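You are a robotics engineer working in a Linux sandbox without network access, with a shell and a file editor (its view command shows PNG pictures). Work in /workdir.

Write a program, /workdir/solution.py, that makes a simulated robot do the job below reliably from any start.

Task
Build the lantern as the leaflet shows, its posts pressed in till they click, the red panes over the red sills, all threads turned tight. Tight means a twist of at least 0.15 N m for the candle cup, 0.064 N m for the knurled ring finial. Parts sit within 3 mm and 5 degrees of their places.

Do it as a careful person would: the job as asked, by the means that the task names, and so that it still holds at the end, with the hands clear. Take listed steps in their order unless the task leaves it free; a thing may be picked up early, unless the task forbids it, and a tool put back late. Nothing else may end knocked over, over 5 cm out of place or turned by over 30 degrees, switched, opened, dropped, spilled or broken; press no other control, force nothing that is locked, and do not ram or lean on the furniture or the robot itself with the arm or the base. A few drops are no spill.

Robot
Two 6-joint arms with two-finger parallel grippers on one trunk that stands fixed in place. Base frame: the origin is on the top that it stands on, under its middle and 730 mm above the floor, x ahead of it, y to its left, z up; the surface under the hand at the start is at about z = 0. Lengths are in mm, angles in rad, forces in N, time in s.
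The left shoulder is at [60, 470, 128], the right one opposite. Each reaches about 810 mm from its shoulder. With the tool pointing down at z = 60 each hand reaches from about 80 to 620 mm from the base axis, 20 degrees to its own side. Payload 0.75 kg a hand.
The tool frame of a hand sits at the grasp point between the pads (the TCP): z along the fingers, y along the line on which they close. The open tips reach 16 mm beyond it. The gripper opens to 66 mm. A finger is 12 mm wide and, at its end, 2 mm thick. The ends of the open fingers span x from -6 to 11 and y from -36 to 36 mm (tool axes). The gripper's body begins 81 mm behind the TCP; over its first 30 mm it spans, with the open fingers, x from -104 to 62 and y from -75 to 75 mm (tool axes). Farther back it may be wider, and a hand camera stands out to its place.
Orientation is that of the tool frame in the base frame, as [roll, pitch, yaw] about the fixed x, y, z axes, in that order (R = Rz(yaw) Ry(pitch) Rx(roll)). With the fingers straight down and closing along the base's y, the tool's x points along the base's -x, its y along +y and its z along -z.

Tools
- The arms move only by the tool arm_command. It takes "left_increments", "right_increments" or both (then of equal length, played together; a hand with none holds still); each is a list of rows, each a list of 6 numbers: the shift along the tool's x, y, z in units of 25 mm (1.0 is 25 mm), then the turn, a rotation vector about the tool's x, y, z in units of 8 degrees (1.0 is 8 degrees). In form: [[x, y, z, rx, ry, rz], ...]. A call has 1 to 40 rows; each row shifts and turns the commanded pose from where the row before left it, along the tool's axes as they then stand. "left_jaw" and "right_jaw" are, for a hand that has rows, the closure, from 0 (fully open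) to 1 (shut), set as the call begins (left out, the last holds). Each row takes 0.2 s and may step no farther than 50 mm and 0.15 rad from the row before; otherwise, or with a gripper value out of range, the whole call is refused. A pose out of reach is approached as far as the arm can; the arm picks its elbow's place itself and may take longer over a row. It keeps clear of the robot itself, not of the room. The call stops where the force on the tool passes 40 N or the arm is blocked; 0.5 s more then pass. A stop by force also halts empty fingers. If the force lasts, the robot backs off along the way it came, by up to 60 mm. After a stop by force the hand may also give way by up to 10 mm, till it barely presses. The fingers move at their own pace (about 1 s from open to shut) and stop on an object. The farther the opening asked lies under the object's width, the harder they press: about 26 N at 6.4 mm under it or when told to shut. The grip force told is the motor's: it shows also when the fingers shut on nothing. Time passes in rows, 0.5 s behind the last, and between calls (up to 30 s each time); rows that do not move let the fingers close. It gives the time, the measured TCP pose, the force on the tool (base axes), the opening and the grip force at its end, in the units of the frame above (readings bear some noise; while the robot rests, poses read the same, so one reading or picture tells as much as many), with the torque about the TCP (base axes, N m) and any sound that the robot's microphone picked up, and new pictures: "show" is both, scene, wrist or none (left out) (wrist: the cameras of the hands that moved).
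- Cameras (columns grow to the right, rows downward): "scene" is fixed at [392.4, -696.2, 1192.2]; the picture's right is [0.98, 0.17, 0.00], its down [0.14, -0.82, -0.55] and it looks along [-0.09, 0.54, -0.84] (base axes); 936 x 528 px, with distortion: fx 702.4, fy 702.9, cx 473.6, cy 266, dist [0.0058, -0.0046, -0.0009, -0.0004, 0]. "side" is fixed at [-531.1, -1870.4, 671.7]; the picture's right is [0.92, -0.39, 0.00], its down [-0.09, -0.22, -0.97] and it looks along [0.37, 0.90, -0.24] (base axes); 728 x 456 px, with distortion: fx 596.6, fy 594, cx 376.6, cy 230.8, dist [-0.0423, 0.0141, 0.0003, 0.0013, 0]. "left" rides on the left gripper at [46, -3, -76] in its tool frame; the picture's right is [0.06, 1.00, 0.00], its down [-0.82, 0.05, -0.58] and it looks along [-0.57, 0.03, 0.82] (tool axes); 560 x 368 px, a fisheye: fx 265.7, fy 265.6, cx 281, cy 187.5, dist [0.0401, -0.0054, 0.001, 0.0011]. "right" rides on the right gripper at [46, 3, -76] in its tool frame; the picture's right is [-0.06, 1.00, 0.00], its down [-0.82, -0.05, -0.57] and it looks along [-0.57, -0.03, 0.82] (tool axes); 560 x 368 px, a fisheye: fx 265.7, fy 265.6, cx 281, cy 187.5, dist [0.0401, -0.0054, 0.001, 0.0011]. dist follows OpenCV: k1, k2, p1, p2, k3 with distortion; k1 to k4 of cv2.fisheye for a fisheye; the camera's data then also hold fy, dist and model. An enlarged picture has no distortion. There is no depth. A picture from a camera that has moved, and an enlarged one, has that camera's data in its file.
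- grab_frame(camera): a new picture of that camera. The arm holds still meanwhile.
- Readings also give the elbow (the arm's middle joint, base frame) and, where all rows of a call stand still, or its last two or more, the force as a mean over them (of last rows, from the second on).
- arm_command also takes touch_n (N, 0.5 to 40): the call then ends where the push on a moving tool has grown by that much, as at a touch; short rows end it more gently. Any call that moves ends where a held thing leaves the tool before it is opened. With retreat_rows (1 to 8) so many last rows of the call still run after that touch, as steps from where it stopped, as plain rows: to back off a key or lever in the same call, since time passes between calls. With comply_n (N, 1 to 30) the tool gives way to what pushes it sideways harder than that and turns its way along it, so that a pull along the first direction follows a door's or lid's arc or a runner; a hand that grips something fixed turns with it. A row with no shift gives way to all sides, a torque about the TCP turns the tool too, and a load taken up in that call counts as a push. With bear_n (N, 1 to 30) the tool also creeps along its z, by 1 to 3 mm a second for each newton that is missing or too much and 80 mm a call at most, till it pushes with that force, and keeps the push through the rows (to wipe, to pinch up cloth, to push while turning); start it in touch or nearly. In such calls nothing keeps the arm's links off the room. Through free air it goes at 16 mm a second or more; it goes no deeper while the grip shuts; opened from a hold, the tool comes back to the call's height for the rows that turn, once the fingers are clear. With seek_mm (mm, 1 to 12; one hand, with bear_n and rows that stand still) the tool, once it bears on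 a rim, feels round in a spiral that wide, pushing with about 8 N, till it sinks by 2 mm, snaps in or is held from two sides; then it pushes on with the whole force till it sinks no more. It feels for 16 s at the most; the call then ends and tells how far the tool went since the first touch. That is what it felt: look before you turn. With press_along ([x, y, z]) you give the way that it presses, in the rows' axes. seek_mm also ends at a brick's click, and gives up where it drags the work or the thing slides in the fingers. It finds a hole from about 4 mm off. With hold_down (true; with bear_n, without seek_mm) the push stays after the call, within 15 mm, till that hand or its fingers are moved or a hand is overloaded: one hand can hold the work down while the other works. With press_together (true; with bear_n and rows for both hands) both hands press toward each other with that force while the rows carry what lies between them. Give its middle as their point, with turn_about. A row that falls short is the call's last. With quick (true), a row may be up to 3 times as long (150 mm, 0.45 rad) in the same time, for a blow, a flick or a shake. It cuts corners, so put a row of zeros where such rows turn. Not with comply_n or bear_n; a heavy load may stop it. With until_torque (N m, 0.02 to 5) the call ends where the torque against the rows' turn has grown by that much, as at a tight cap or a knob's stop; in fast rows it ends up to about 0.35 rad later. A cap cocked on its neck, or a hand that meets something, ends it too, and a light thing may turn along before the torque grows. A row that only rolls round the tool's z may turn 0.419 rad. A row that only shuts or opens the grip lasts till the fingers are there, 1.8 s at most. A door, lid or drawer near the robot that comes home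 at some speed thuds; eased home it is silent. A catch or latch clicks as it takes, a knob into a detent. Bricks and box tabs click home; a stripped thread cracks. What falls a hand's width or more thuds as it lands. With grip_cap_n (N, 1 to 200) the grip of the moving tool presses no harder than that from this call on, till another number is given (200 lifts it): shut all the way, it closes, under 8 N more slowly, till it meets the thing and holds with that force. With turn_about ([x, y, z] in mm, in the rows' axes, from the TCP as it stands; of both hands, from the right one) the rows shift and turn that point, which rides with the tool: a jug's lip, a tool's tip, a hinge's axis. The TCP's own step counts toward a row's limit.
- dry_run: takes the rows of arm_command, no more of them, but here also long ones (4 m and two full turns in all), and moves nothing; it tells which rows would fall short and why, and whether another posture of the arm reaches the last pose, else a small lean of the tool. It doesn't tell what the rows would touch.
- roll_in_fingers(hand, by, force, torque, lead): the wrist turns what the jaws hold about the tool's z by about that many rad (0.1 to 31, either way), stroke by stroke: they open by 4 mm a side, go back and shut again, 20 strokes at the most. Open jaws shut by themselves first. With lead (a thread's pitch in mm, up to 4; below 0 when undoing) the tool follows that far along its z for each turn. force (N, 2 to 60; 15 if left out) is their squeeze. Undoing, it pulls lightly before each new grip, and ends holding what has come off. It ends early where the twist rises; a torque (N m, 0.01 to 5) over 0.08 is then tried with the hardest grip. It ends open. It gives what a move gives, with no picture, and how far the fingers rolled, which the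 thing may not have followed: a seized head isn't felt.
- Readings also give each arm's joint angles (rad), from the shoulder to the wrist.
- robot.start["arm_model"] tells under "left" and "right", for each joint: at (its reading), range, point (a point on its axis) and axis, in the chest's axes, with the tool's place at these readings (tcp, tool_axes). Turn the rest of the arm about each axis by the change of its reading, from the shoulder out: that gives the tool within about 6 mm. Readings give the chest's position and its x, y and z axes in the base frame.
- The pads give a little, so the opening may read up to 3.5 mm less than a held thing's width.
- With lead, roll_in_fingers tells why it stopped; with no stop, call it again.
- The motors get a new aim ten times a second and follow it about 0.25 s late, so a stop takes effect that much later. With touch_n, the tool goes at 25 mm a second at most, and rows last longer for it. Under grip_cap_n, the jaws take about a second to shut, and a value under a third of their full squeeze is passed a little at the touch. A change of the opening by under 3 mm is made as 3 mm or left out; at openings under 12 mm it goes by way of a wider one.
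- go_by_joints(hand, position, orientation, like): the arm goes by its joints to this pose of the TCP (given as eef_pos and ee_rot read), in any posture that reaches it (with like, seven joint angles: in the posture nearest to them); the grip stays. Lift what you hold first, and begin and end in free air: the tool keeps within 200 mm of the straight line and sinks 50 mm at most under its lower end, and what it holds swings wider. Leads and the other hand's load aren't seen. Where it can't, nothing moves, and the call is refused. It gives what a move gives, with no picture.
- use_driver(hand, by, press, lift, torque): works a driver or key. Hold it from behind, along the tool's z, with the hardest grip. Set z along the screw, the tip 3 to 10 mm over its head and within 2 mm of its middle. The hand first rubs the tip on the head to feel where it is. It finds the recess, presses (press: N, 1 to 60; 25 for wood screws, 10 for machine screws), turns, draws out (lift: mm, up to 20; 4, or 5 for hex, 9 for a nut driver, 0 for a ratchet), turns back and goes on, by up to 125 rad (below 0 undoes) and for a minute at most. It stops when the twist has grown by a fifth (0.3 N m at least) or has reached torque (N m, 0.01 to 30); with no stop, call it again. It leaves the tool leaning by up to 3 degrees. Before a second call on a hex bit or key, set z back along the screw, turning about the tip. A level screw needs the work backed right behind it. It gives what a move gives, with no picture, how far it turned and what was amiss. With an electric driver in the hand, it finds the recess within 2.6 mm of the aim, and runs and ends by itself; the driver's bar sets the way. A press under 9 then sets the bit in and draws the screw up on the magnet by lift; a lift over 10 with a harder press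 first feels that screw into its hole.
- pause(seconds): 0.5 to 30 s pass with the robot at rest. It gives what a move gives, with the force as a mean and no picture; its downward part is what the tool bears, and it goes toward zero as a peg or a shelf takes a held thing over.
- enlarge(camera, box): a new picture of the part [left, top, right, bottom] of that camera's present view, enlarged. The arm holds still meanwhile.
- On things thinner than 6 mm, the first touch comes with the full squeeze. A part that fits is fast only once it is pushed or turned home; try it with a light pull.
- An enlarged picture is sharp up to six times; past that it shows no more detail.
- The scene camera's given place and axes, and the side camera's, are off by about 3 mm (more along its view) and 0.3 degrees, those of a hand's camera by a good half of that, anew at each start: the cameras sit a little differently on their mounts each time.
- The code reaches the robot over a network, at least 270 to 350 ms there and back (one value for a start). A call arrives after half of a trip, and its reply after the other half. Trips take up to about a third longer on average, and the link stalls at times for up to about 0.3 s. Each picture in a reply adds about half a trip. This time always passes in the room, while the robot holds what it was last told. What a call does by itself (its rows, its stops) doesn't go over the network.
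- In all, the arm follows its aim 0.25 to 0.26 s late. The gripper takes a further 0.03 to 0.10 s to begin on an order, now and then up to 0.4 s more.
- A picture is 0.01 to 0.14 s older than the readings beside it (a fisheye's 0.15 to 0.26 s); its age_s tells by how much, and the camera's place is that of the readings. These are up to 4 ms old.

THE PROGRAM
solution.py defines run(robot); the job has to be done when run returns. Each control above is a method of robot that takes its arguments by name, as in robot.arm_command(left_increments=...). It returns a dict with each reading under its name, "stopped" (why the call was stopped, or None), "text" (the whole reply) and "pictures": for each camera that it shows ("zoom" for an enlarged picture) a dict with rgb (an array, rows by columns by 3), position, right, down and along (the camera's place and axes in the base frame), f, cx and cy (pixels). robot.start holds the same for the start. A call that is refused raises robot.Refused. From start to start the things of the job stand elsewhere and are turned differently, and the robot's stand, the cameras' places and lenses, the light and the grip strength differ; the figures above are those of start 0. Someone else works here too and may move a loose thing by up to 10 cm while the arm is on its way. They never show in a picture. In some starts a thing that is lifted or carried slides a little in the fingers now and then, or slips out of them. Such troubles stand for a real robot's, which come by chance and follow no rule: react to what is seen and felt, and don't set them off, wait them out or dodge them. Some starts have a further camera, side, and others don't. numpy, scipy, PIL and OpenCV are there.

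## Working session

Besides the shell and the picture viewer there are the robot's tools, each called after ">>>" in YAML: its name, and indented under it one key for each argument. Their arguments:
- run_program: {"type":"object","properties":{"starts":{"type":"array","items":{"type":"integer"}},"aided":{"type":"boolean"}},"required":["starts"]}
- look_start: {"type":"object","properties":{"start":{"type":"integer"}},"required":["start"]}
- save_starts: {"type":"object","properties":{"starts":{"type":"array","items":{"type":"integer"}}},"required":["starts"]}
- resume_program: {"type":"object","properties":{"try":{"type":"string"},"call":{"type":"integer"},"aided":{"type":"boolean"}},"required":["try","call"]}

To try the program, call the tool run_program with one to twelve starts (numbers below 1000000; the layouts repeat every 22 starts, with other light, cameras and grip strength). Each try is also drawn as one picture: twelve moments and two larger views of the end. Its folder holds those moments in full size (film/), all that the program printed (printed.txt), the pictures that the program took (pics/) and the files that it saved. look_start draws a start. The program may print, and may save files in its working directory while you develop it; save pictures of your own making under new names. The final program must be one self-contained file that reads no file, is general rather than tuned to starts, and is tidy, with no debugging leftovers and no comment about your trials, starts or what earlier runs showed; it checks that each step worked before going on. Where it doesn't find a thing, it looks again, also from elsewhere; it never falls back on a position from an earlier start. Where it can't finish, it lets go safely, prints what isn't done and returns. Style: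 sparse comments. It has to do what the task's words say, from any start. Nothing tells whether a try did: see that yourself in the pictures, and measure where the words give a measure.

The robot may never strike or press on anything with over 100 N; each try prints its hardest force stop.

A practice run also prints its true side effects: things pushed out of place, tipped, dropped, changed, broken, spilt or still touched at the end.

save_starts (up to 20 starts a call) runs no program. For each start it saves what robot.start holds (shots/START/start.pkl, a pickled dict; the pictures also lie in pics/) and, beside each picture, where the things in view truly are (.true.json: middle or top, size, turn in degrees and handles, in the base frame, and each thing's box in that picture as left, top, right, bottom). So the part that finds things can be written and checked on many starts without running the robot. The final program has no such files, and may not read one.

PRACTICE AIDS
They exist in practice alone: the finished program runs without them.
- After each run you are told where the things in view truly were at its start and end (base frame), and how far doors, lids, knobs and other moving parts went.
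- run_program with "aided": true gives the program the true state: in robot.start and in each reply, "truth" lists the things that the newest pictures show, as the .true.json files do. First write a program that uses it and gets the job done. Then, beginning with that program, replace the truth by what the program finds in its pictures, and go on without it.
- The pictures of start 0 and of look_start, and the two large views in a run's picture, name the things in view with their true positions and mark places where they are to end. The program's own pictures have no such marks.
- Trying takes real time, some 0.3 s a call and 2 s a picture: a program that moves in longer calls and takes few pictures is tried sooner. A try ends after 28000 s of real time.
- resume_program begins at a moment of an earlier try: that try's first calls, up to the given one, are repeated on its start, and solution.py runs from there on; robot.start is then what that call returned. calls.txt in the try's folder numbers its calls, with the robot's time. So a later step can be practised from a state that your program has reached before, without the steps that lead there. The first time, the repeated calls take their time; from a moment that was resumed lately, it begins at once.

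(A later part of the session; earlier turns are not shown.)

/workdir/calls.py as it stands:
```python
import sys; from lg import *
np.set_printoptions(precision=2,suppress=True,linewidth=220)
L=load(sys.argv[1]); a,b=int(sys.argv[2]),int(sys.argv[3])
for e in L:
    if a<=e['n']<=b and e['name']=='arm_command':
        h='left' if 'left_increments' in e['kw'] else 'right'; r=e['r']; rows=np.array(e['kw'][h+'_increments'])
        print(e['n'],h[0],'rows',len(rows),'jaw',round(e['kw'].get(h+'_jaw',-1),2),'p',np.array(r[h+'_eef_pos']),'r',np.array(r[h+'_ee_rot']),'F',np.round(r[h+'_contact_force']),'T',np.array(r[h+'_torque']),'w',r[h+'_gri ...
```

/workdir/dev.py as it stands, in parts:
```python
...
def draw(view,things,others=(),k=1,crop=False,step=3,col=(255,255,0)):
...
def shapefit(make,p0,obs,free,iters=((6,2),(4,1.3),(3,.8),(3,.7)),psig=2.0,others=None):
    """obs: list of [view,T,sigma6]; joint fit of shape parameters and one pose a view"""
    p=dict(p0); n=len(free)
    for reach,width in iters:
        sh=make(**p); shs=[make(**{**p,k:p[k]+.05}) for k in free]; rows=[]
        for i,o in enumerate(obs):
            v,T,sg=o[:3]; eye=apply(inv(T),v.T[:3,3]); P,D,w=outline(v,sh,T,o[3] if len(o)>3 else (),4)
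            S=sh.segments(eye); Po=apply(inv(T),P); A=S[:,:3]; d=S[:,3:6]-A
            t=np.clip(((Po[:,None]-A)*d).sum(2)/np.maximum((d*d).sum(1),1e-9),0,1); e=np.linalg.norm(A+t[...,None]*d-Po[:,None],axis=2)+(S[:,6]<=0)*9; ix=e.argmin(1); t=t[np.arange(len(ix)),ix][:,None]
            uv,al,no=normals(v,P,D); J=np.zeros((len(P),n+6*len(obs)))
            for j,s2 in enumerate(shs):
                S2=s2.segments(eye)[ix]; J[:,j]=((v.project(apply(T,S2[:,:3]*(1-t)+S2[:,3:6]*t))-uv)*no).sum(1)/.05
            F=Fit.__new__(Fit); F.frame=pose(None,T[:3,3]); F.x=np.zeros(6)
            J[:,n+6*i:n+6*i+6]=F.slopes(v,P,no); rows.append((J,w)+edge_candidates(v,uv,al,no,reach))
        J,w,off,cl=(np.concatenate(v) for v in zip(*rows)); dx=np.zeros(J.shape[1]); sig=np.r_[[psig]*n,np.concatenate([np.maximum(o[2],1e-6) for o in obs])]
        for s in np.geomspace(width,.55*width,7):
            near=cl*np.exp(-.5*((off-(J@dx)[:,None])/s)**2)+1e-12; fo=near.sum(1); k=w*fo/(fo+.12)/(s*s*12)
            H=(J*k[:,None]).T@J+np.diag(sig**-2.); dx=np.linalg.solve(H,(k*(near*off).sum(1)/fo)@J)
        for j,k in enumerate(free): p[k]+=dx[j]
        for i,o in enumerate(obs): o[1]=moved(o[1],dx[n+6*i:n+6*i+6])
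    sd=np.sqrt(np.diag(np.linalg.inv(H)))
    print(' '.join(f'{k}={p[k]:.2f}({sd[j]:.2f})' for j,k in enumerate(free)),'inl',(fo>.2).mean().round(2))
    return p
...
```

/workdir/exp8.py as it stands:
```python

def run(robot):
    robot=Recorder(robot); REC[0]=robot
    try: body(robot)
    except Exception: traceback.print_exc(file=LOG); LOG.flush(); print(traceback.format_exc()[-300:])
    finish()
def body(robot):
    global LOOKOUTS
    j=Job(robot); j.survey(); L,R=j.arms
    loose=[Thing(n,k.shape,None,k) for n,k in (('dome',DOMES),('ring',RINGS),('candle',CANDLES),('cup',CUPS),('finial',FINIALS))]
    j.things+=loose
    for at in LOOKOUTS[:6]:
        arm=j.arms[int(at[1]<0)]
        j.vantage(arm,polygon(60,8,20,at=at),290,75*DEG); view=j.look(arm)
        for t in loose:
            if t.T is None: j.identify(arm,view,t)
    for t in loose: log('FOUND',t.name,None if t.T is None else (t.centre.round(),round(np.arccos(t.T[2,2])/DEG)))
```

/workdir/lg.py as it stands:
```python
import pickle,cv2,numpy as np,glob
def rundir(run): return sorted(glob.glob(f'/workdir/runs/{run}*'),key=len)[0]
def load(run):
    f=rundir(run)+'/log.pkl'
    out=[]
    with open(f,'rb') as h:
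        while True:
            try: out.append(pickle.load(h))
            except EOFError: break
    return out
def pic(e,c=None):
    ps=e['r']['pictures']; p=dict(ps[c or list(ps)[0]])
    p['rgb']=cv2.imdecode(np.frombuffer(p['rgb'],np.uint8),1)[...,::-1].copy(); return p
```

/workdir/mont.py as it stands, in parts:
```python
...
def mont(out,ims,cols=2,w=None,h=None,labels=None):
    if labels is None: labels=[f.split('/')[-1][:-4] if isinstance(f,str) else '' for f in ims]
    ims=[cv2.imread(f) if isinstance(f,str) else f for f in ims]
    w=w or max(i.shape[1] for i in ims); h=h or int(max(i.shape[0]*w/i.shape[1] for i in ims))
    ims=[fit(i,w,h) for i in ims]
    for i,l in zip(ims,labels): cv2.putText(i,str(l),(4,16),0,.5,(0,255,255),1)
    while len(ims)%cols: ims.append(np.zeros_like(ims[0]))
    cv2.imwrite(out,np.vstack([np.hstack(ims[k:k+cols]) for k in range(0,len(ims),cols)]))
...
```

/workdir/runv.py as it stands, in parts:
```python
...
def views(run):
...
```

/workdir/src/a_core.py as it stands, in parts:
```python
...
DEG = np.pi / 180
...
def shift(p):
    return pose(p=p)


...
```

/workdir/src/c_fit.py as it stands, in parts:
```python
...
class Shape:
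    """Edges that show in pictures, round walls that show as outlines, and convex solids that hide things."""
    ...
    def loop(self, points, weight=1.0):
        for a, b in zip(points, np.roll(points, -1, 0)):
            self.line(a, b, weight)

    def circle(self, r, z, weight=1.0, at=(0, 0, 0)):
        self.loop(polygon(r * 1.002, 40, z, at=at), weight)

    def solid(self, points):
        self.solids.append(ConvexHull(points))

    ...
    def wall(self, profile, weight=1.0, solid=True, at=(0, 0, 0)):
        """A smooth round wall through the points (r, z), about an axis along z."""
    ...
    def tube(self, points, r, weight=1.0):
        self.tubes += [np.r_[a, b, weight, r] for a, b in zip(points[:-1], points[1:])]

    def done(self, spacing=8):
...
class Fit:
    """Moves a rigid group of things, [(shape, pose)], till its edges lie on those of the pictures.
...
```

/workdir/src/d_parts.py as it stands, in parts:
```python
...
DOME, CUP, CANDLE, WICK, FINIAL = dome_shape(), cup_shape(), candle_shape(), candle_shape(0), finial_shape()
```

```bash
cd /workdir && export OMP_NUM_THREADS=1 OPENBLAS_NUM_THREADS=1; python calls.py 016_start21 0 1056 | grep "w 0.0" | cut -c1-150 | sed -n '1,3p;$p'; python calls.py 016_start21 872 920 | cut -c1-110; awk -F'[][]' '$2>=870 && $2<=898' runs/016_start21/log.txt | grep "look\|fit" | cut -c1-120; python runv.py 016_start21 '[870,875,876,881,882,892,898,913]' 'cols=4,w=440'
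```

```text
3 l rows 15 jaw 0.0 p [398.3 425.3 217.9] r [ 3.12 -0.01 -3.01] F [ 5. -2.  2.] T [0.01 0.13 0.02] w 66.0 0.1  
8 l rows 10 jaw 0.0 p [308.4 439.8 172.6] r [ 3.09 -0.54  3.01] F [-0.  0.  1.] T [-0.09 -0.11  0.  ] w 66.0 0.0  
15 l rows 9 jaw 0.0 p [234.4 318.4 211.6] r [ 3.1  -0.52 -2.83] F [ 4. -1.  2.] T [ 0.05  0.08 -0.07] w 66.0 0.1  
874 l rows 20 jaw 0.0 p [394.3 121.4 306.2] r [-3.12  0.74  1.41] F [-4.  2. -2.] T [-0.03 -0.07  0.08] w 66.0 0.1  
872 r rows 40 jaw -1 p [378.4  22.5 269.1] r [-2.72  0.94 -2.68] F [-2. -8. -2.] T [ 0.09 -0.01  0.13] w 23.6 
873 r rows 8 jaw -1 p [368.7  20.6 247. ] r [3.03 1.16 2.86] F [2. 9. 0.] T [0.04 0.04 0.05] w 23.6 30.8  
874 l rows 20 jaw 0.0 p [394.3 121.4 306.2] r [-3.12  0.74  1.41] F [-4.  2. -2.] T [-0.03 -0.07  0.08] w 66.0
877 r rows 5 jaw -1 p [368.3  19.4 237.9] r [3.05 1.16 2.87] F [2. 9. 1.] T [-0.08  0.07 -0.09] w 23.6 30.8  
878 r rows 8 jaw -1 p [367.8  16.9 233.9] r [3.02 1.16 2.84] F [ 2. 10. -1.] T [-0.01  0.01 -0.1 ] w 23.6 30.9
879 r rows 6 jaw -1 p [368.   17.7 237.8] r [3.   1.16 2.82] F [-2. -5. -5.] T [0.01 0.09 0.01] w 23.6 30.8  
880 r rows 5 jaw -1 p [368.2  17.7 238.8] r [3.   1.17 2.82] F [ 0. -0. -2.] T [ 0.01  0.12 -0.02] w 23.6 30.7
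883 r rows 5 jaw -1 p [368.   16.6 246.2] r [3.01 1.17 2.83] F [-0.  1. -3.] T [-0.02  0.01 -0.07] w 23.6 31.3
884 r rows 10 jaw -1 p [367.   18.1 245.6] r [3.04 1.13 2.87] F [ 1.  2. -2.] T [-0.02 -0.02 -0.03] w 23.6 31.
885 r rows 5 jaw -1 p [366.9  18.6 243.1] r [3.06 1.13 2.89] F [ 1.  3. -3.] T [0.05 0.04 0.  ] w 23.6 31.0  
886 r rows 5 jaw -1 p [367.2  16.6 245.5] r [3.07 1.14 2.89] F [-1. -6. -4.] T [0.07 0.04 0.12] w 23.6 30.6  
887 r rows 5 jaw -1 p [367.3  19.1 241.7] r [3.07 1.13 2.9 ] F [-1. -2. -1.] T [-0.07 -0.02 -0.13] w 23.6 31.4
888 r rows 6 jaw -1 p [367.6  18.8 240.6] r [3.09 1.14 2.92] F [ 2.  7. -2.] T [0.   0.09 0.01] w 23.6 30.7  
889 r rows 6 jaw -1 p [367.6  18.8 240.9] r [3.08 1.14 2.91] F [ 2.  5. -4.] T [0.06 0.04 0.02] w 23.6 31.2  
890 r rows 6 jaw -1 p [367.7  18.4 243.1] r [3.07 1.14 2.9 ] F [ 2.  7. -4.] T [0.09 0.   0.08] w 23.6 31.4  
893 r rows 5 jaw -1 p [367.7  18.6 250. ] r [3.06 1.14 2.9 ] F [-1. -6. -5.] T [ 0.04 -0.04  0.13] w 23.6 30.6
894 r rows 6 jaw -1 p [366.7  15.9 251. ] r [3.06 1.14 2.88] F [ 2.  9. -2.] T [-0.05  0.1  -0.07] w 23.6 30.8
895 r rows 5 jaw -1 p [367.5  18.2 247. ] r [3.07 1.14 2.89] F [-2. -8. -4.] T [ 0.08 -0.03  0.11] w 23.6 31.2
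896 r rows 5 jaw -1 p [367.1  17.1 250.3] r [3.06 1.14 2.88] F [ 2. 10. -1.] T [ 0.01  0.08 -0.01] w 23.6 30.5
899 r rows 5 jaw -1 p [367.1  16.9 257. ] r [3.06 1.14 2.88] F [-2. -7. -4.] T [ 0.07 -0.03  0.12] w 23.6 31.1
900 r rows 5 jaw -1 p [367.   16.8 257. ] r [3.06 1.14 2.89] F [ 1.  2. -2.] T [ 0.01 -0.02  0.01] w 23.6 30.9
901 r rows 5 jaw -1 p [367.   16.6 256.4] r [3.06 1.14 2.89] F [ 2.  5. -2.] T [ 0.01  0.   -0.05] w 23.6 30.9
904 r rows 5 jaw -1 p [367.2  16.2 261.4] r [3.06 1.14 2.89] F [-2. -8. -4.] T [0.05 0.03 0.13] w 23.6 31.0  
905 r rows 6 jaw -1 p [366.1  16.5 262.3] r [3.03 1.13 2.85] F [ 0.  3. -6.] T [ 0.   -0.03  0.  ] w 23.6 30.5
906 r rows 5 jaw -1 p [366.3  15.9 261.3] r [3.06 1.13 2.88] F [ 1.  6. -1.] T [-0.03  0.08 -0.14] w 23.6 31.4
907 r rows 5 jaw -1 p [366.7  15.9 263.5] r [3.01 1.14 2.84] F [ 0.  2. -3.] T [-0.03  0.1  -0.09] w 23.6 30.8
910 r rows 5 jaw -1 p [367.   16.8 270.4] r [3.01 1.13 2.83] F [-2. -7. -4.] T [0.05 0.   0.13] w 23.6 31.3  
911 r rows 7 jaw -1 p [367.7  20.  259.1] r [3.07 1.14 2.88] F [-0. -4. -4.] T [ 0.   -0.02 -0.06] w 23.6 30.7
914 r rows 3 jaw 0.37 p [367.8  20.  259.1] r [3.06 1.14 2.88] F [-0. -1.  0.] T [ 0.03  0.06 -0.02] w 41.6 0.
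915 r rows 7 jaw -1 p [324.4  27.7 280.3] r [3.06 1.15 2.88] F [-2. -8. -2.] T [0.07 0.   0.12] w 41.6 0.1  
916 r rows 26 jaw -1 p [ 348.5 -338.5  303. ] r [ 3.07  0.25 -2.78] F [4. 2. 2.] T [-0.1   0.11  0.  ] w 41.6 
917 l rows 36 jaw 0.36 p [350.1  18.1 294.2] r [ 3.14  0.69 -2.94] F [-0.  0.  2.] T [ 0.06 -0.01  0.05] w 42.
919 l rows 13 jaw -1 p [372.7  28.2 250.8] r [-3.14  0.72 -2.95] F [ 3. -8.  2.] T [0.09 0.1  0.03] w 42.0 0.1
920 l rows 6 jaw -1 p [373.2  26.1 249.3] r [-3.13  0.72 -2.95] F [ 1. -3.  2.] T [0.04 0.05 0.03] w 42.0 0.0 
[870]   look right  score 0.85 corr [ 0.   0.   0.2  0.   0.1 -0. ] sd [0.3 0.5 0.9 0.4 0.4 0.1]
[870]     fit FINIAL score 0.56/0.42 n 95 x [ 0.5 -0.3  0.2 -0.1  0.5 -0.6] sd [0.3 0.4 0.6 1.6 0.6 1. ]
[875]   look right  score 0.70 corr [-0.4 -0.1  0.9  0.1  0.2 -0. ] sd [0.7 0.3 0.2 0.3 0.4 0.4]
[875]     fit FINIAL score 0.63/0.31 n 96 x [-1.9 -0.1  1.9 -0.1 -2.1 -0.2] sd [0.3 0.3 0.6 1.6 0.7 1. ]
[876]   look left zoom score 0.76 corr [ 0.1  1.8 -1.7  0.  -0.2 -0. ] sd [0.2 0.2 0.2 0.1 0.  0.1]
[876]     fit FINIAL score 0.58/0.21 n 138 x [0.1 0.7 1.6 0.7 1.5 0.4] sd [0.2 0.5 0.1 0.4 0.3 0.7]
[881]   look right  score 0.73 corr [-0.2  0.8 -5.9 -0.  -0.2  0. ] sd [0.7 0.3 0.1 0.2 0.4 0.4]
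[881]     fit FINIAL score 0.60/0.25 n 78 x [-0.8 -0.8  0.5 -0.1 -4.5  0.1] sd [0.6 0.5 1.  1.6 1.2 1.2]
[882]   look left zoom score 0.68 corr [ 0.6  1.1 -6.4 -0.4  0.2  0.1] sd [0.2 0.2 0.2 0.1 0.1 0.1]
[882]     fit FINIAL score 0.52/0.35 n 152 x [ 0.3  0.7  1.  -1.4  3.1  1. ] sd [0.2 0.4 0.1 0.4 0.3 0.6]
[891]   look right  score 0.66 corr [ 1.2  0.2 -4.1  0.4 -0.1  0. ] sd [0.7 0.3 0.2 0.2 0.4 0.4]
[891]     fit FINIAL score 0.58/0.33 n 77 x [-0.1 -0.1 -1.2 -0.4 -3.   0.3] sd [0.7 0.5 1.2 1.6 1.3 1.2]
[892]   look left zoom score 0.68 corr [-1.5 -0.7 -1.9  0.8 -1.8  0.1] sd [0.2 0.2 0.2 0.1 0.1 0.1]
[892]     fit FINIAL score 0.69/0.48 n 135 x [ 0.7 -0.1  0.1 -0.8  3.1 -1.7] sd [0.2 0.4 0.1 0.3 0.2 0.5]
[897]   look right  score 0.64 corr [ 0.4  1.2 -7.1  0.1 -0.   0. ] sd [0.7 0.3 0.1 0.2 0.4 0.4]
[897]     fit FINIAL score 0.59/0.31 n 78 x [-0.7 -0.4  0.  -0.2 -3.1  0.3] sd [0.6 0.5 1.  1.6 1.2 1.2]
[898]   look left zoom score 0.68 corr [ 0.9  1.2 -6.9  0.  -0.2 -0.4] sd [0.2 0.2 0.2 0.1 0.1 0.1]
[898]     fit FINIAL score 0.75/0.62 n 140 x [ 0.8  0.3 -0.1  0.6  3.  -0.4] sd [0.2 0.4 0.1 0.3 0.2 0.4]
```

View /workdir/v/a.png

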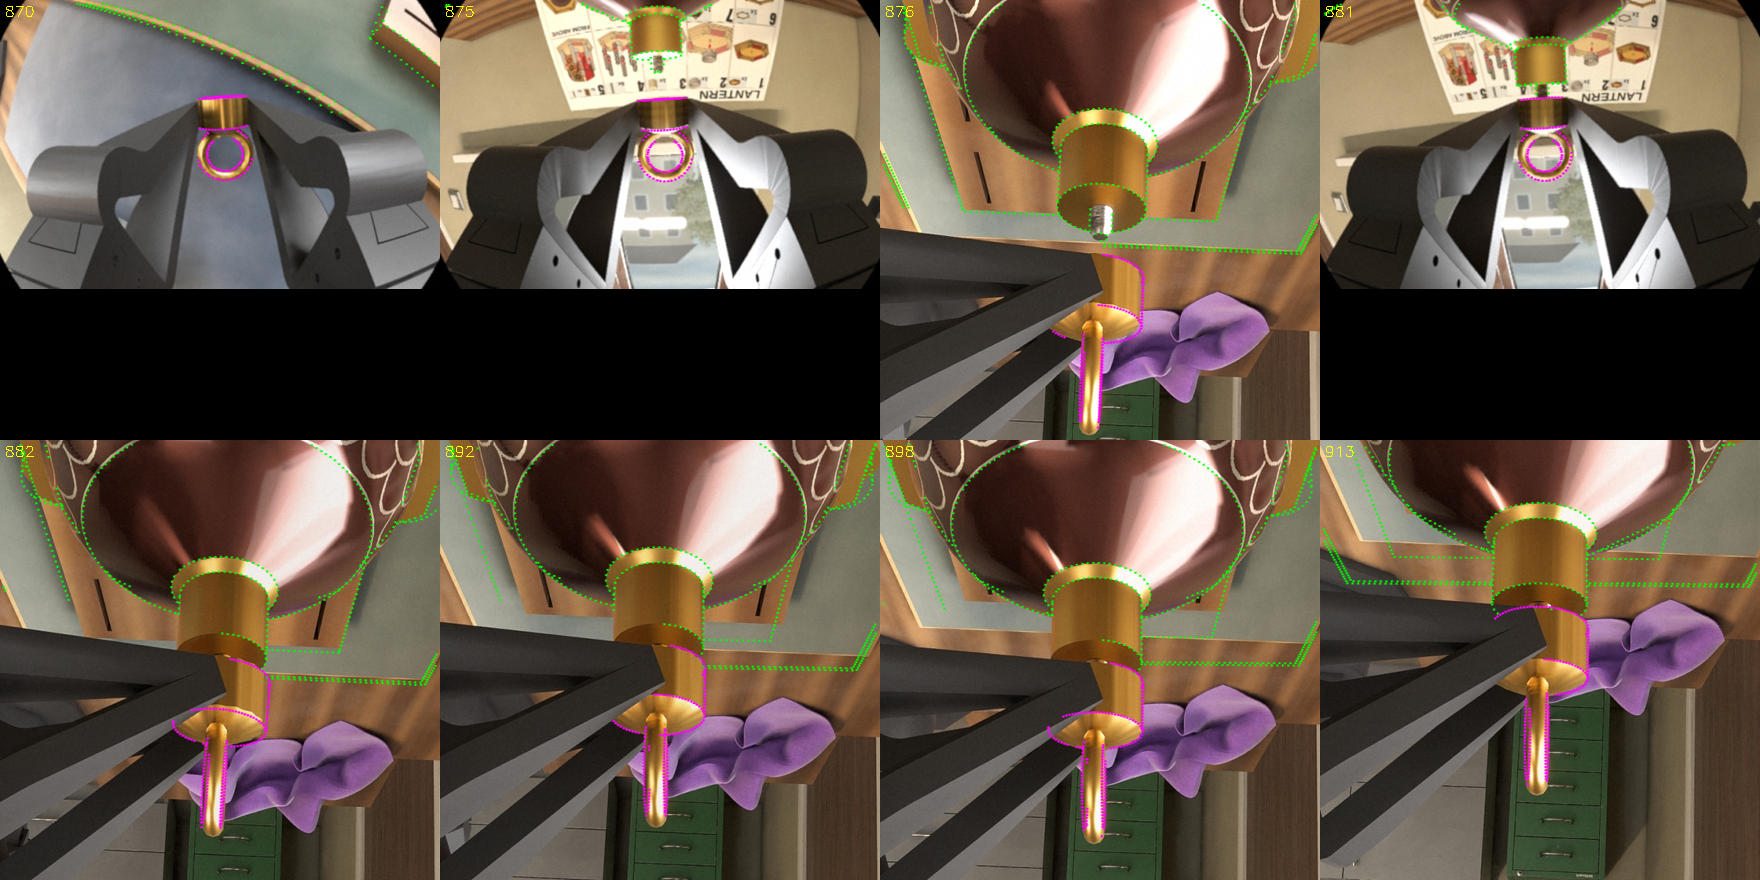

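```bash
cd /workdir && export OMP_NUM_THREADS=1 OPENBLAS_NUM_THREADS=1; python calls.py 016_start21 0 1056 | grep " w 0.0" | awk '{printf $1" "}'; echo; python calls.py 016_start21 228 240 | cut -c1-140;python calls.py 016_start21 355 369 | cut -c1-140; grep -v "look\|fit \|guesses\|> \|settle\|STEP" runs/016_start21/log.txt | awk -F'[][]' '$2>=354 && $2<=447' | sed 's/depth [0-9.]* //; s/  */ /g'; sed -i 's/pose(None,T\[:3,3\])/shift(T[:3,3])/' dev.py; cat > m_fin.py <<'E'
from runv import *
V=views('016_start21')
def make(r=12.1,h=13.2,R=11.2,c=28,t=2.4):
    s=Shape(); s.wall([(r,0),(r,h)]); s.wall([(r,h),(4,17)],0)
    for a,z in ((r,0),(r,h),(3.7,0)): s.circle(a,z)
    a=np.linspace(-60,240,25)*DEG; loop=np.c_[R*np.cos(a),0*a,c+R*np.sin(a)]; s.tube(loop,t)
    for ends in zip(loop[:-3:3],loop[3::3]): s.solid(np.vstack([p+1.6*np.r_[np.eye(3),-np.eye(3)] for p in ends]))
    return s.done()
obs=[]
for n in (866,870,875,876,898,903,909,1032,1053):
    v=V[n]; T=v.fits[-1][1]; obs.append([v,T,np.array([1,1,1,.05,.05,.1]),[(t.shape,t.T) for t in v.things if t.shape is DOME]])
for n,v in V.items():
    if n<24 and v.zoom and v.fits and v.fits[-1][0] is FINIAL and v.fits[-1][2]>.5: obs.append([v,v.fits[-1][1],np.array([1,1,1,.05,.05,.1])]); print(n)
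p=shapefit(make,dict(r=12.1,h=13.2,R=11.2,c=28,t=2.4),obs,['h','R','c','t'],iters=((8,3),(6,2),(4,1.3),(3,.8),(3,.7)))
s=make(**p); mont('v/a.png',[draw(o[0],[(s,o[1])],k=3,crop=True) for o in obs],5,330)
print([round(Fit([o[0]],[(s,o[1])],shift(o[1][:3,3]),o[2],search=False).score,2) for o in obs])
E
python m_fin.py
```

```text
232 233 234 235 236 237 238 359 360 361 362 363 364 365 366 367 439 440 441 442 443 
228 l rows 6 jaw -1 p [432.8 -15.8 135. ] r [3.12 0.33 1.94] F [ 5. -8.  0.] T [0.18 0.04 0.02] w 17.6 30.7  
229 l rows 3 jaw 0.46 p [432.6 -16.  135.1] r [3.12 0.33 1.94] F [ 6. -7.  0.] T [ 0.09  0.   -0.01] w 35.6 0.0  
230 l rows 5 jaw -1 p [431.7 -13.4 163.9] r [3.12 0.33 1.94] F [-0.  1. -2.] T [-0.09 -0.03  0.01] w 35.6 0.1  
231 l rows 8 jaw -1 p [432.  -12.7 156.8] r [3.11 0.33 1.94] F [ 1. -2.  1.] T [ 0.05  0.04 -0.02] w 35.6 0.1  
232 l rows 3 jaw 1.0 p [432.1 -12.8 157. ] r [3.11 0.33 1.94] F [ 1. -2.  1.] T [0.07 0.05 0.  ] w 0.0 24.3  
233 l rows 6 jaw -1 p [432.2 -13.1 156.7] r [3.11 0.33 1.94] F [-4.  5.  8.] T [-0.15 -0.1   0.  ] w 0.0 24.4  
234 l rows 7 jaw -1 p [432.1 -13.1 156.6] r [3.11 0.33 1.94] F [ 0.  1. 15.] T [-0.06  0.02  0.  ] w 0.0 24.0  
235 l rows 9 jaw -1 p [432.1 -12.9 156.5] r [3.11 0.34 1.94] F [ 1. -2. 19.] T [-0.15 -0.04  0.03] w 0.0 24.1  
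236 l rows 10 jaw -1 p [431.8 -12.5 156.1] r [3.11 0.34 1.94] F [ 0.  1. 17.] T [-0.24 -0.08 -0.02] w 0.0 24.2  
237 l rows 12 jaw -1 p [430.7  -9.5 155.9] r [3.11 0.34 1.94] F [-4.  7. 28.] T [-0.23 -0.02 -0.05] w 0.0 23.9  snap
238 l rows 5 jaw -1 p [430.3  -9.  156.1] r [3.11 0.34 1.94] F [ 2. -2.  7.] T [ 0.12  0.07 -0.03] w 0.0 24.7  
239 l rows 3 jaw 0.55 p [430.4  -9.  155.7] r [3.11 0.34 1.94] F [ 2. -2.  1.] T [0.08 0.03 0.01] w 30.0 0.1  
240 l rows 7 jaw -1 p [421.9   5.3 199. ] r [3.11 0.34 1.94] F [-1.  1. -3.] T [-0.05 -0.05  0.  ] w 30.0 0.0  
355 l rows 5 jaw -1 p [317.3   3.  131.8] r [3.11 0.31 1.92] F [ 3. -5.  0.] T [ 0.15  0.06 -0.01] w 17.6 31.1  
356 l rows 3 jaw 0.46 p [317.5   3.1 131.8] r [3.11 0.31 1.92] F [0. 0. 2.] T [0.   0.04 0.03] w 35.6 0.0  
357 l rows 5 jaw -1 p [318.3   4.4 158.2] r [3.12 0.32 1.93] F [ 0. -1. -3.] T [-0.06 -0.1   0.05] w 35.6 0.1  
358 l rows 5 jaw -1 p [317.8   4.3 156.3] r [3.12 0.32 1.93] F [ 2. -4.  0.] T [ 0.12  0.01 -0.02] w 35.6 0.1  
359 l rows 3 jaw 1.0 p [317.7   4.5 160.3] r [3.12 0.32 1.93] F [ 1. -1.  0.] T [ 0.    0.07 -0.03] w 0.0 24.0 stopped in row 3 (left hand):
360 l rows 6 jaw -1 p [320.9   7.  154.6] r [3.12 0.32 1.93] F [ 2. -1.  3.] T [ 0.05  0.1  -0.01] w 0.0 23.8  
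361 l rows 7 jaw -1 p [322.9   8.  151.5] r [3.13 0.31 1.93] F [-0.  2.  8.] T [-0.09 -0.02  0.  ] w 0.0 24.7  
362 l rows 9 jaw -1 p [324.5   7.  149.6] r [3.13 0.32 1.93] F [ 0. -2. 14.] T [-0.2  -0.06  0.03] w 0.0 24.5  
363 l rows 10 jaw -1 p [324.8   6.8 149.7] r [-3.14  0.33  1.93] F [ 1. -3. 21.] T [ 0.03  0.06 -0.02] w 0.0 23.7  
364 l rows 11 jaw -1 p [325.3   6.9 149.7] r [-3.13  0.34  1.92] F [ 2. -4. 27.] T [0.   0.01 0.03] w 0.0 24.5  
365 l rows 14 jaw -1 p [327.7   7.6 147.3] r [-3.13  0.34  1.93] F [ 3. -6. 25.] T [-0.04 -0.01  0.02] w 0.0 23.7  
366 l rows 15 jaw -1 p [335.6  20.6 114.8] r [-3.13  0.27  1.94] F [ 7. -0.  9.] T [-0.18  0.29  0.01] w 0.0 24.6  
367 l rows 4 jaw -1 p [337.  20. 115.] r [-3.12  0.28  1.94] F [-1. -0.  0.] T [ 0.11  0.03 -0.01] w 0.0 24.6  
368 l rows 3 jaw 0.55 p [346.7  24.9 115.2] r [-3.13  0.28  1.96] F [ 6. -0.  1.] T [0.1  0.07 0.02] w 29.2 0.2  
369 l rows 7 jaw -1 p [345.6  38.2 158.7] r [-3.13  0.3   1.96] F [-0. -1. -4.] T [-0.12 -0.08  0.01] w 30.0 0.1  
[354] SEEN post [0.1 0.3 5.1 0.6 0. 0. ] F [-0. 2. 0.]
[359] !! left stopped: stopped in row 3 (left hand): the held thing left the tool; the commanded pose is now the measured one heard: snap
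[370] =examine post [ 0.3 1.2 0.5 0.2 -0.2 -0.5]
[371] =track [ 2.8 -3.7 0. 0. 0. -1.6]
[371] CHECKPOINT post cpu 74 clock None
[379] =take post left lean 20 w 17.6 hold [-0.8 -0.1 -2.1 0.4 -0. 0.1]
[383] SEEN post [ 4.7 -0.1 27.2 -0.1 -0.7 0.8] F [ 3. -3. 1.]
[388] SEEN post [ 0.8 -0.9 14.7 -0.6 -0.5 0.2] F [ 1. -1. 0.]
[390] SEEN post [ 0.7 -0.9 14.7 -0.6 -0.5 0.2] F [ 1. -1. 0.]
[392] SEEN post [ 0.7 -1. 14.8 -0.6 -0.5 0.2] F [ 1. -1. 0.]
[394] SEEN post [ 0.8 -0.8 14.6 -0.6 -0.5 0.2] F [ 1. -1. 0.]
[396] SEEN post [ 0.7 -1. 14.8 -0.6 -0.5 0.1] F [ 1. -1. 0.]
[399] SEEN post [-0. -0.3 5.9 -0. 0. -0. ] F [-1. 3. 0.]
[408] !! left stopped: None heard: snap
[412] =examine post [ 0.4 0.5 0.3 -0.2 0.1 0.1]
[413] =track [-0.4 -1.2 0. 0. 0. -1. ]
[413] CHECKPOINT post cpu 80 clock None
[423] =take post left lean 20 w 17.6 hold [-0.7 -0.4 0.5 0.5 -0.9 -0.2]
[428] SEEN post [ 1.1 1.5 25.6 0.7 0.2 1.6] F [-3. 4. -3.]
[432] SEEN post [ 0.2 -0.3 15.9 -0.3 -0.7 0.6] F [ 3. -5. 0.]
[435] SEEN post [ 0.3 0.6 5.5 0.2 -0.6 0.5] F [-1. 3. -0.]
[442] !! left stopped: None heard: snap
[446] =examine post [-0.1 -0.3 1. 0.3 -0.3 -1. ]
[447] =track [ 0.3 -2.7 0. 0. 0. -0.6]
[447] CHECKPOINT post cpu 83 clock None
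13
19
23
h=12.92(0.05) R=11.73(0.03) c=27.80(0.09) t=2.36(0.01) inl 0.46
[np.float64(0.74), np.float64(0.68), np.float64(0.77), np.float64(0.75), np.float64(0.76), np.float64(0.81), np.float64(0.77), np.float64(0.83), np.float64(0.84), np.float64(0.35), np.float64(0.65), np.float64(0.6)]
```

View /workdir/v/a.png

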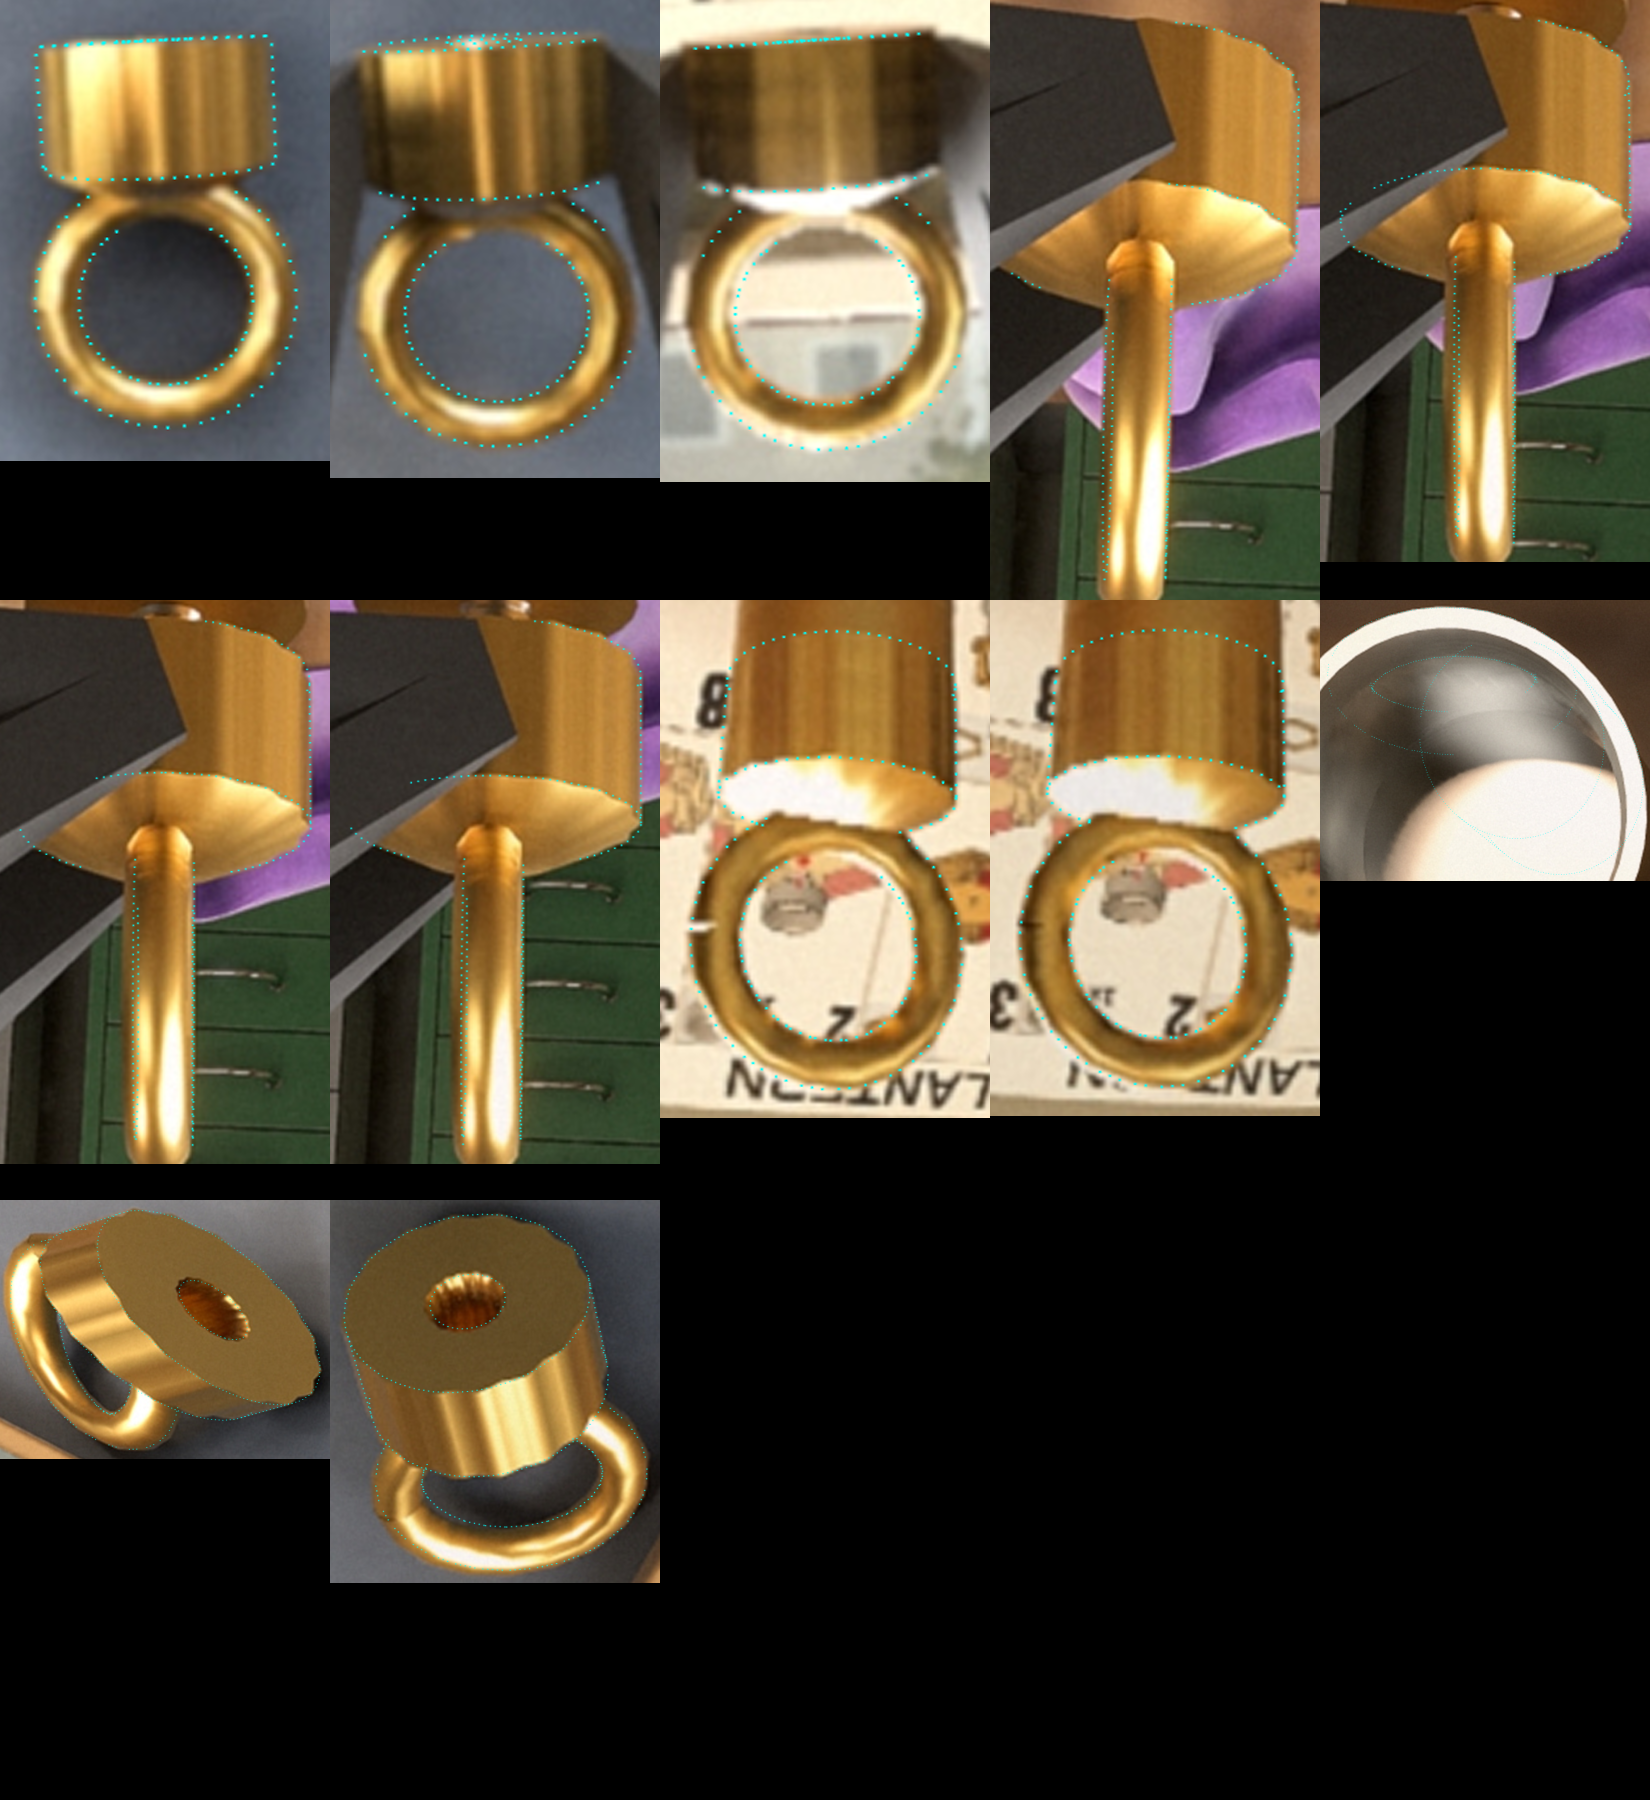

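```bash
cd /workdir && export OMP_NUM_THREADS=1 OPENBLAS_NUM_THREADS=1; for r in "273 286" "320 329" "400 410" "436 444"; do python calls.py 016_start21 $r | sed 's/ r \[.*\] F/ F/; s/ T \[.*\] w/ w/; s/  */ /g' ; echo; done; grep -n "push=" -B12 -A4 exp8.py | head -60; ls runs/01[01]*/; python calls.py 011_start19 0 999 | awk '{for(i=1;i<=NF;i++) if($i=="w" && $(i+1)<9) print}' | sed 's/ r \[.*\] F/ F/; s/ T \[.*\] w/ w/; s/  */ /g' | head -24
```

```text
273 l rows 5 jaw -1 p [369.7 -39. 130.4] F [ 4. -8. 2.] w 17.6 30.4 
274 l rows 3 jaw 0.46 p [369.9 -38.9 130.4] F [ 1. -4. -1.] w 35.6 0.0 
275 l rows 6 jaw -1 p [369.1 -37.7 153.9] F [-5. 8. -2.] w 35.6 0.1 
276 l rows 5 jaw -1 p [370. -39. 158.5] F [ 0. -2. 2.] w 35.6 0.1 
277 l rows 6 jaw -1 p [369.8 -38.7 151.1] F [ 0. -1. -0.] w 35.6 0.0 
278 l rows 6 jaw -1 p [369.2 -37.2 153.3] F [-2. 4. -2.] w 35.6 0.0 
279 l rows 5 jaw -1 p [369.4 -38.1 157.2] F [-2. 4. -3.] w 35.6 0.1 
280 l rows 5 jaw -1 p [369.7 -38.5 157.4] F [ 3. -5. 1.] w 35.6 0.2 
281 l rows 5 jaw -1 p [369.7 -38.6 155.4] F [ 4. -5. 3.] w 35.6 0.0 
282 l rows 3 jaw 1.0 p [369.8 -38.6 155.3] F [ 4. -5. 3.] w 4.4 31.4 
283 l rows 6 jaw -1 p [369.4 -37.8 155.2] F [-4. 6. 4.] w 4.4 31.1 
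284 l rows 7 jaw -1 p [369.3 -37.8 154.3] F [-2. 3. 6.] w 4.4 30.9 snap
285 l rows 4 jaw -1 p [369.2 -37.9 154.2] F [ 3. -3. 4.] w 4.4 30.4 
286 l rows 3 jaw 0.55 p [369.1 -37.6 154.2] F [-3. 4. -1.] w 29.6 0.0 

320 l rows 6 jaw -1 p [444.1 50.4 130.7] F [ 6. -5. 0.] w 17.6 31.1 
321 l rows 3 jaw 0.46 p [443.8 50.4 130.7] F [-3. 2. -1.] w 35.6 0.0 
322 l rows 6 jaw -1 p [443.7 52.3 157.3] F [ 0. 0. -4.] w 35.6 0.1 
323 l rows 5 jaw -1 p [444. 51.8 156.2] F [ 3. -3. 2.] w 35.6 0.1 
324 l rows 3 jaw 1.0 p [444.2 51.9 152.8] F [ 4. -4. 2.] w 4.6 30.9 
325 l rows 6 jaw -1 p [444.3 51.7 152.6] F [-0. -1. 11.] w 4.6 30.8 
326 l rows 7 jaw -1 p [444.3 51.5 152.5] F [ 3. -4. 18.] w 4.4 30.9 
327 l rows 9 jaw -1 p [443.7 52.1 151.5] F [ 0. -2. 17.] w 4.4 31.0 snap
328 l rows 4 jaw -1 p [443.7 51.8 151.4] F [ 4. -3. 3.] w 4.4 31.1 
329 l rows 3 jaw 0.55 p [443.4 51.6 151.9] F [-0. 1. -0.] w 29.6 0.1 

400 l rows 5 jaw -1 p [388.1 94.4 129.7] F [ 1. -1. 10.] w 17.6 31.3 
401 l rows 3 jaw 0.46 p [387.9 94.1 129.7] F [ 1. -1. 1.] w 35.6 0.0 
402 l rows 6 jaw -1 p [388.8 96.9 156.4] F [-0. 0. -3.] w 35.6 0.1 
403 l rows 6 jaw -1 p [388.4 95.7 156. ] F [ 2. -1. 2.] w 35.6 0.1 
404 l rows 3 jaw 1.0 p [388.2 96.2 154.7] F [ 3. -2. 2.] w 4.4 30.7 
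405 l rows 6 jaw -1 p [387.9 96.6 154.5] F [ 3. -4. 15.] w 4.4 31.1 
406 l rows 7 jaw -1 p [387.6 96.4 154.1] F [ 3. -3. 17.] w 4.4 31.4 
407 l rows 9 jaw -1 p [387.5 96.9 154.1] F [ 2. -2. 20.] w 4.4 31.6 
408 l rows 10 jaw -1 p [386.6 97.6 153.2] F [ 4. -5. 22.] w 4.6 31.1 snap
409 l rows 4 jaw -1 p [386.5 97.5 153.1] F [-1. 0. -0.] w 4.4 30.9 
410 l rows 3 jaw 0.55 p [386.1 98.2 152.8] F [-2. 2. -2.] w 29.6 0.0 

436 l rows 5 jaw -1 p [324.2 71.7 132.6] F [1. 0. 6.] w 17.6 30.8 
437 l rows 3 jaw 0.46 p [324.2 71.6 132.6] F [ 1. -2. 2.] w 35.6 0.0 
438 l rows 5 jaw -1 p [324.3 73. 156.5] F [-1. 1. -3.] w 35.6 0.0 
439 l rows 3 jaw 1.0 p [324.2 73. 158.7] F [ 0. -0. -3.] w 0.0 23.9 
440 l rows 6 jaw -1 p [324. 73.4 158.6] F [ 0. -1. 6.] w 0.0 24.0 
441 l rows 7 jaw -1 p [324. 73.7 158.6] F [ 1. -2. 13.] w 0.0 24.4 
442 l rows 9 jaw -1 p [323.3 75.4 157.9] F [ 0. -0. 19.] w 0.0 24.4 snap
443 l rows 4 jaw -1 p [322.8 76. 157.5] F [-0. -0. -1.] w 0.0 24.3 
444 l rows 3 jaw 0.55 p [322.8 76. 157.5] F [-1. 1. -0.] w 30.0 0.1 

runs/010_start19/:
calls.txt
film.png
fits.pkl
log.pkl
log.txt
printed.txt
solution.py

runs/011_start11/:
calls.txt
film.png
fits.pkl
log.pkl
log.txt
printed.txt
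solution.py

runs/011_start19/:
calls.txt
film.png
fits.pkl
log.pkl
log.txt
printed.txt
solution.py
131 l rows 3 jaw -1 p [423.1 78.9 152.9] F [ 2. -1. 10.] w 4.8 30.9 
132 l rows 6 jaw -1 p [423.5 79.4 151.8] F [ 3. -3. 18.] w 4.8 31.1 snap
133 l rows 9 jaw -1 p [423.4 79.6 151.7] F [ 6. -7. 29.] w 4.8 31.3 
134 l rows 14 jaw -1 p [422.9 80.6 150.6] F [ 6. -7. 35.] w 5.3 31.7 
135 l rows 3 jaw -1 p [422.9 80.7 150.6] F [ 0. -1. 4.] w 5.3 30.9 
176 l rows 3 jaw 1.0 p [301.4 17.9 154.7] F [ 2. -3. 2.] w 5.1 31.1 
177 l rows 15 jaw -1 p [301.4 13.8 153.9] F [-6. 7. 27.] w 5.1 30.5 snap
178 l rows 2 jaw -1 p [301.4 13.7 153.9] F [-6. 7. 26.] w 5.1 31.3 
245 l rows 3 jaw 1.0 p [365.8 116.4 155.1] F [-2. 3. 1.] w 4.6 30.7 
246 l rows 3 jaw -1 p [366.1 113.4 154.3] F [ 2. -3. 13.] w 4.6 31.0 
247 l rows 6 jaw -1 p [365.5 114.1 154.1] F [ 3. -2. 16.] w 4.6 30.4 
248 l rows 9 jaw -1 p [364.8 116.7 151.9] F [ 2. -1. 26.] w 4.6 30.8 snap
249 l rows 13 jaw -1 p [364.4 117.7 151.2] F [ 6. -5. 37.] w 5.1 31.5 
250 l rows 3 jaw -1 p [364.5 117.9 151.2] F [-0. 0. 0.] w 5.1 30.4 
298 l rows 3 jaw 1.0 p [304.4 84. 157.1] F [ 1. -2. 1.] w 4.6 31.2 
299 l rows 15 jaw -1 p [305.7 79.6 153.1] F [-6. 6. 31.] w 4.8 31.6 snap
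300 l rows 2 jaw -1 p [305.8 79.5 153.1] F [-7. 5. 30.] w 4.8 31.2 
```

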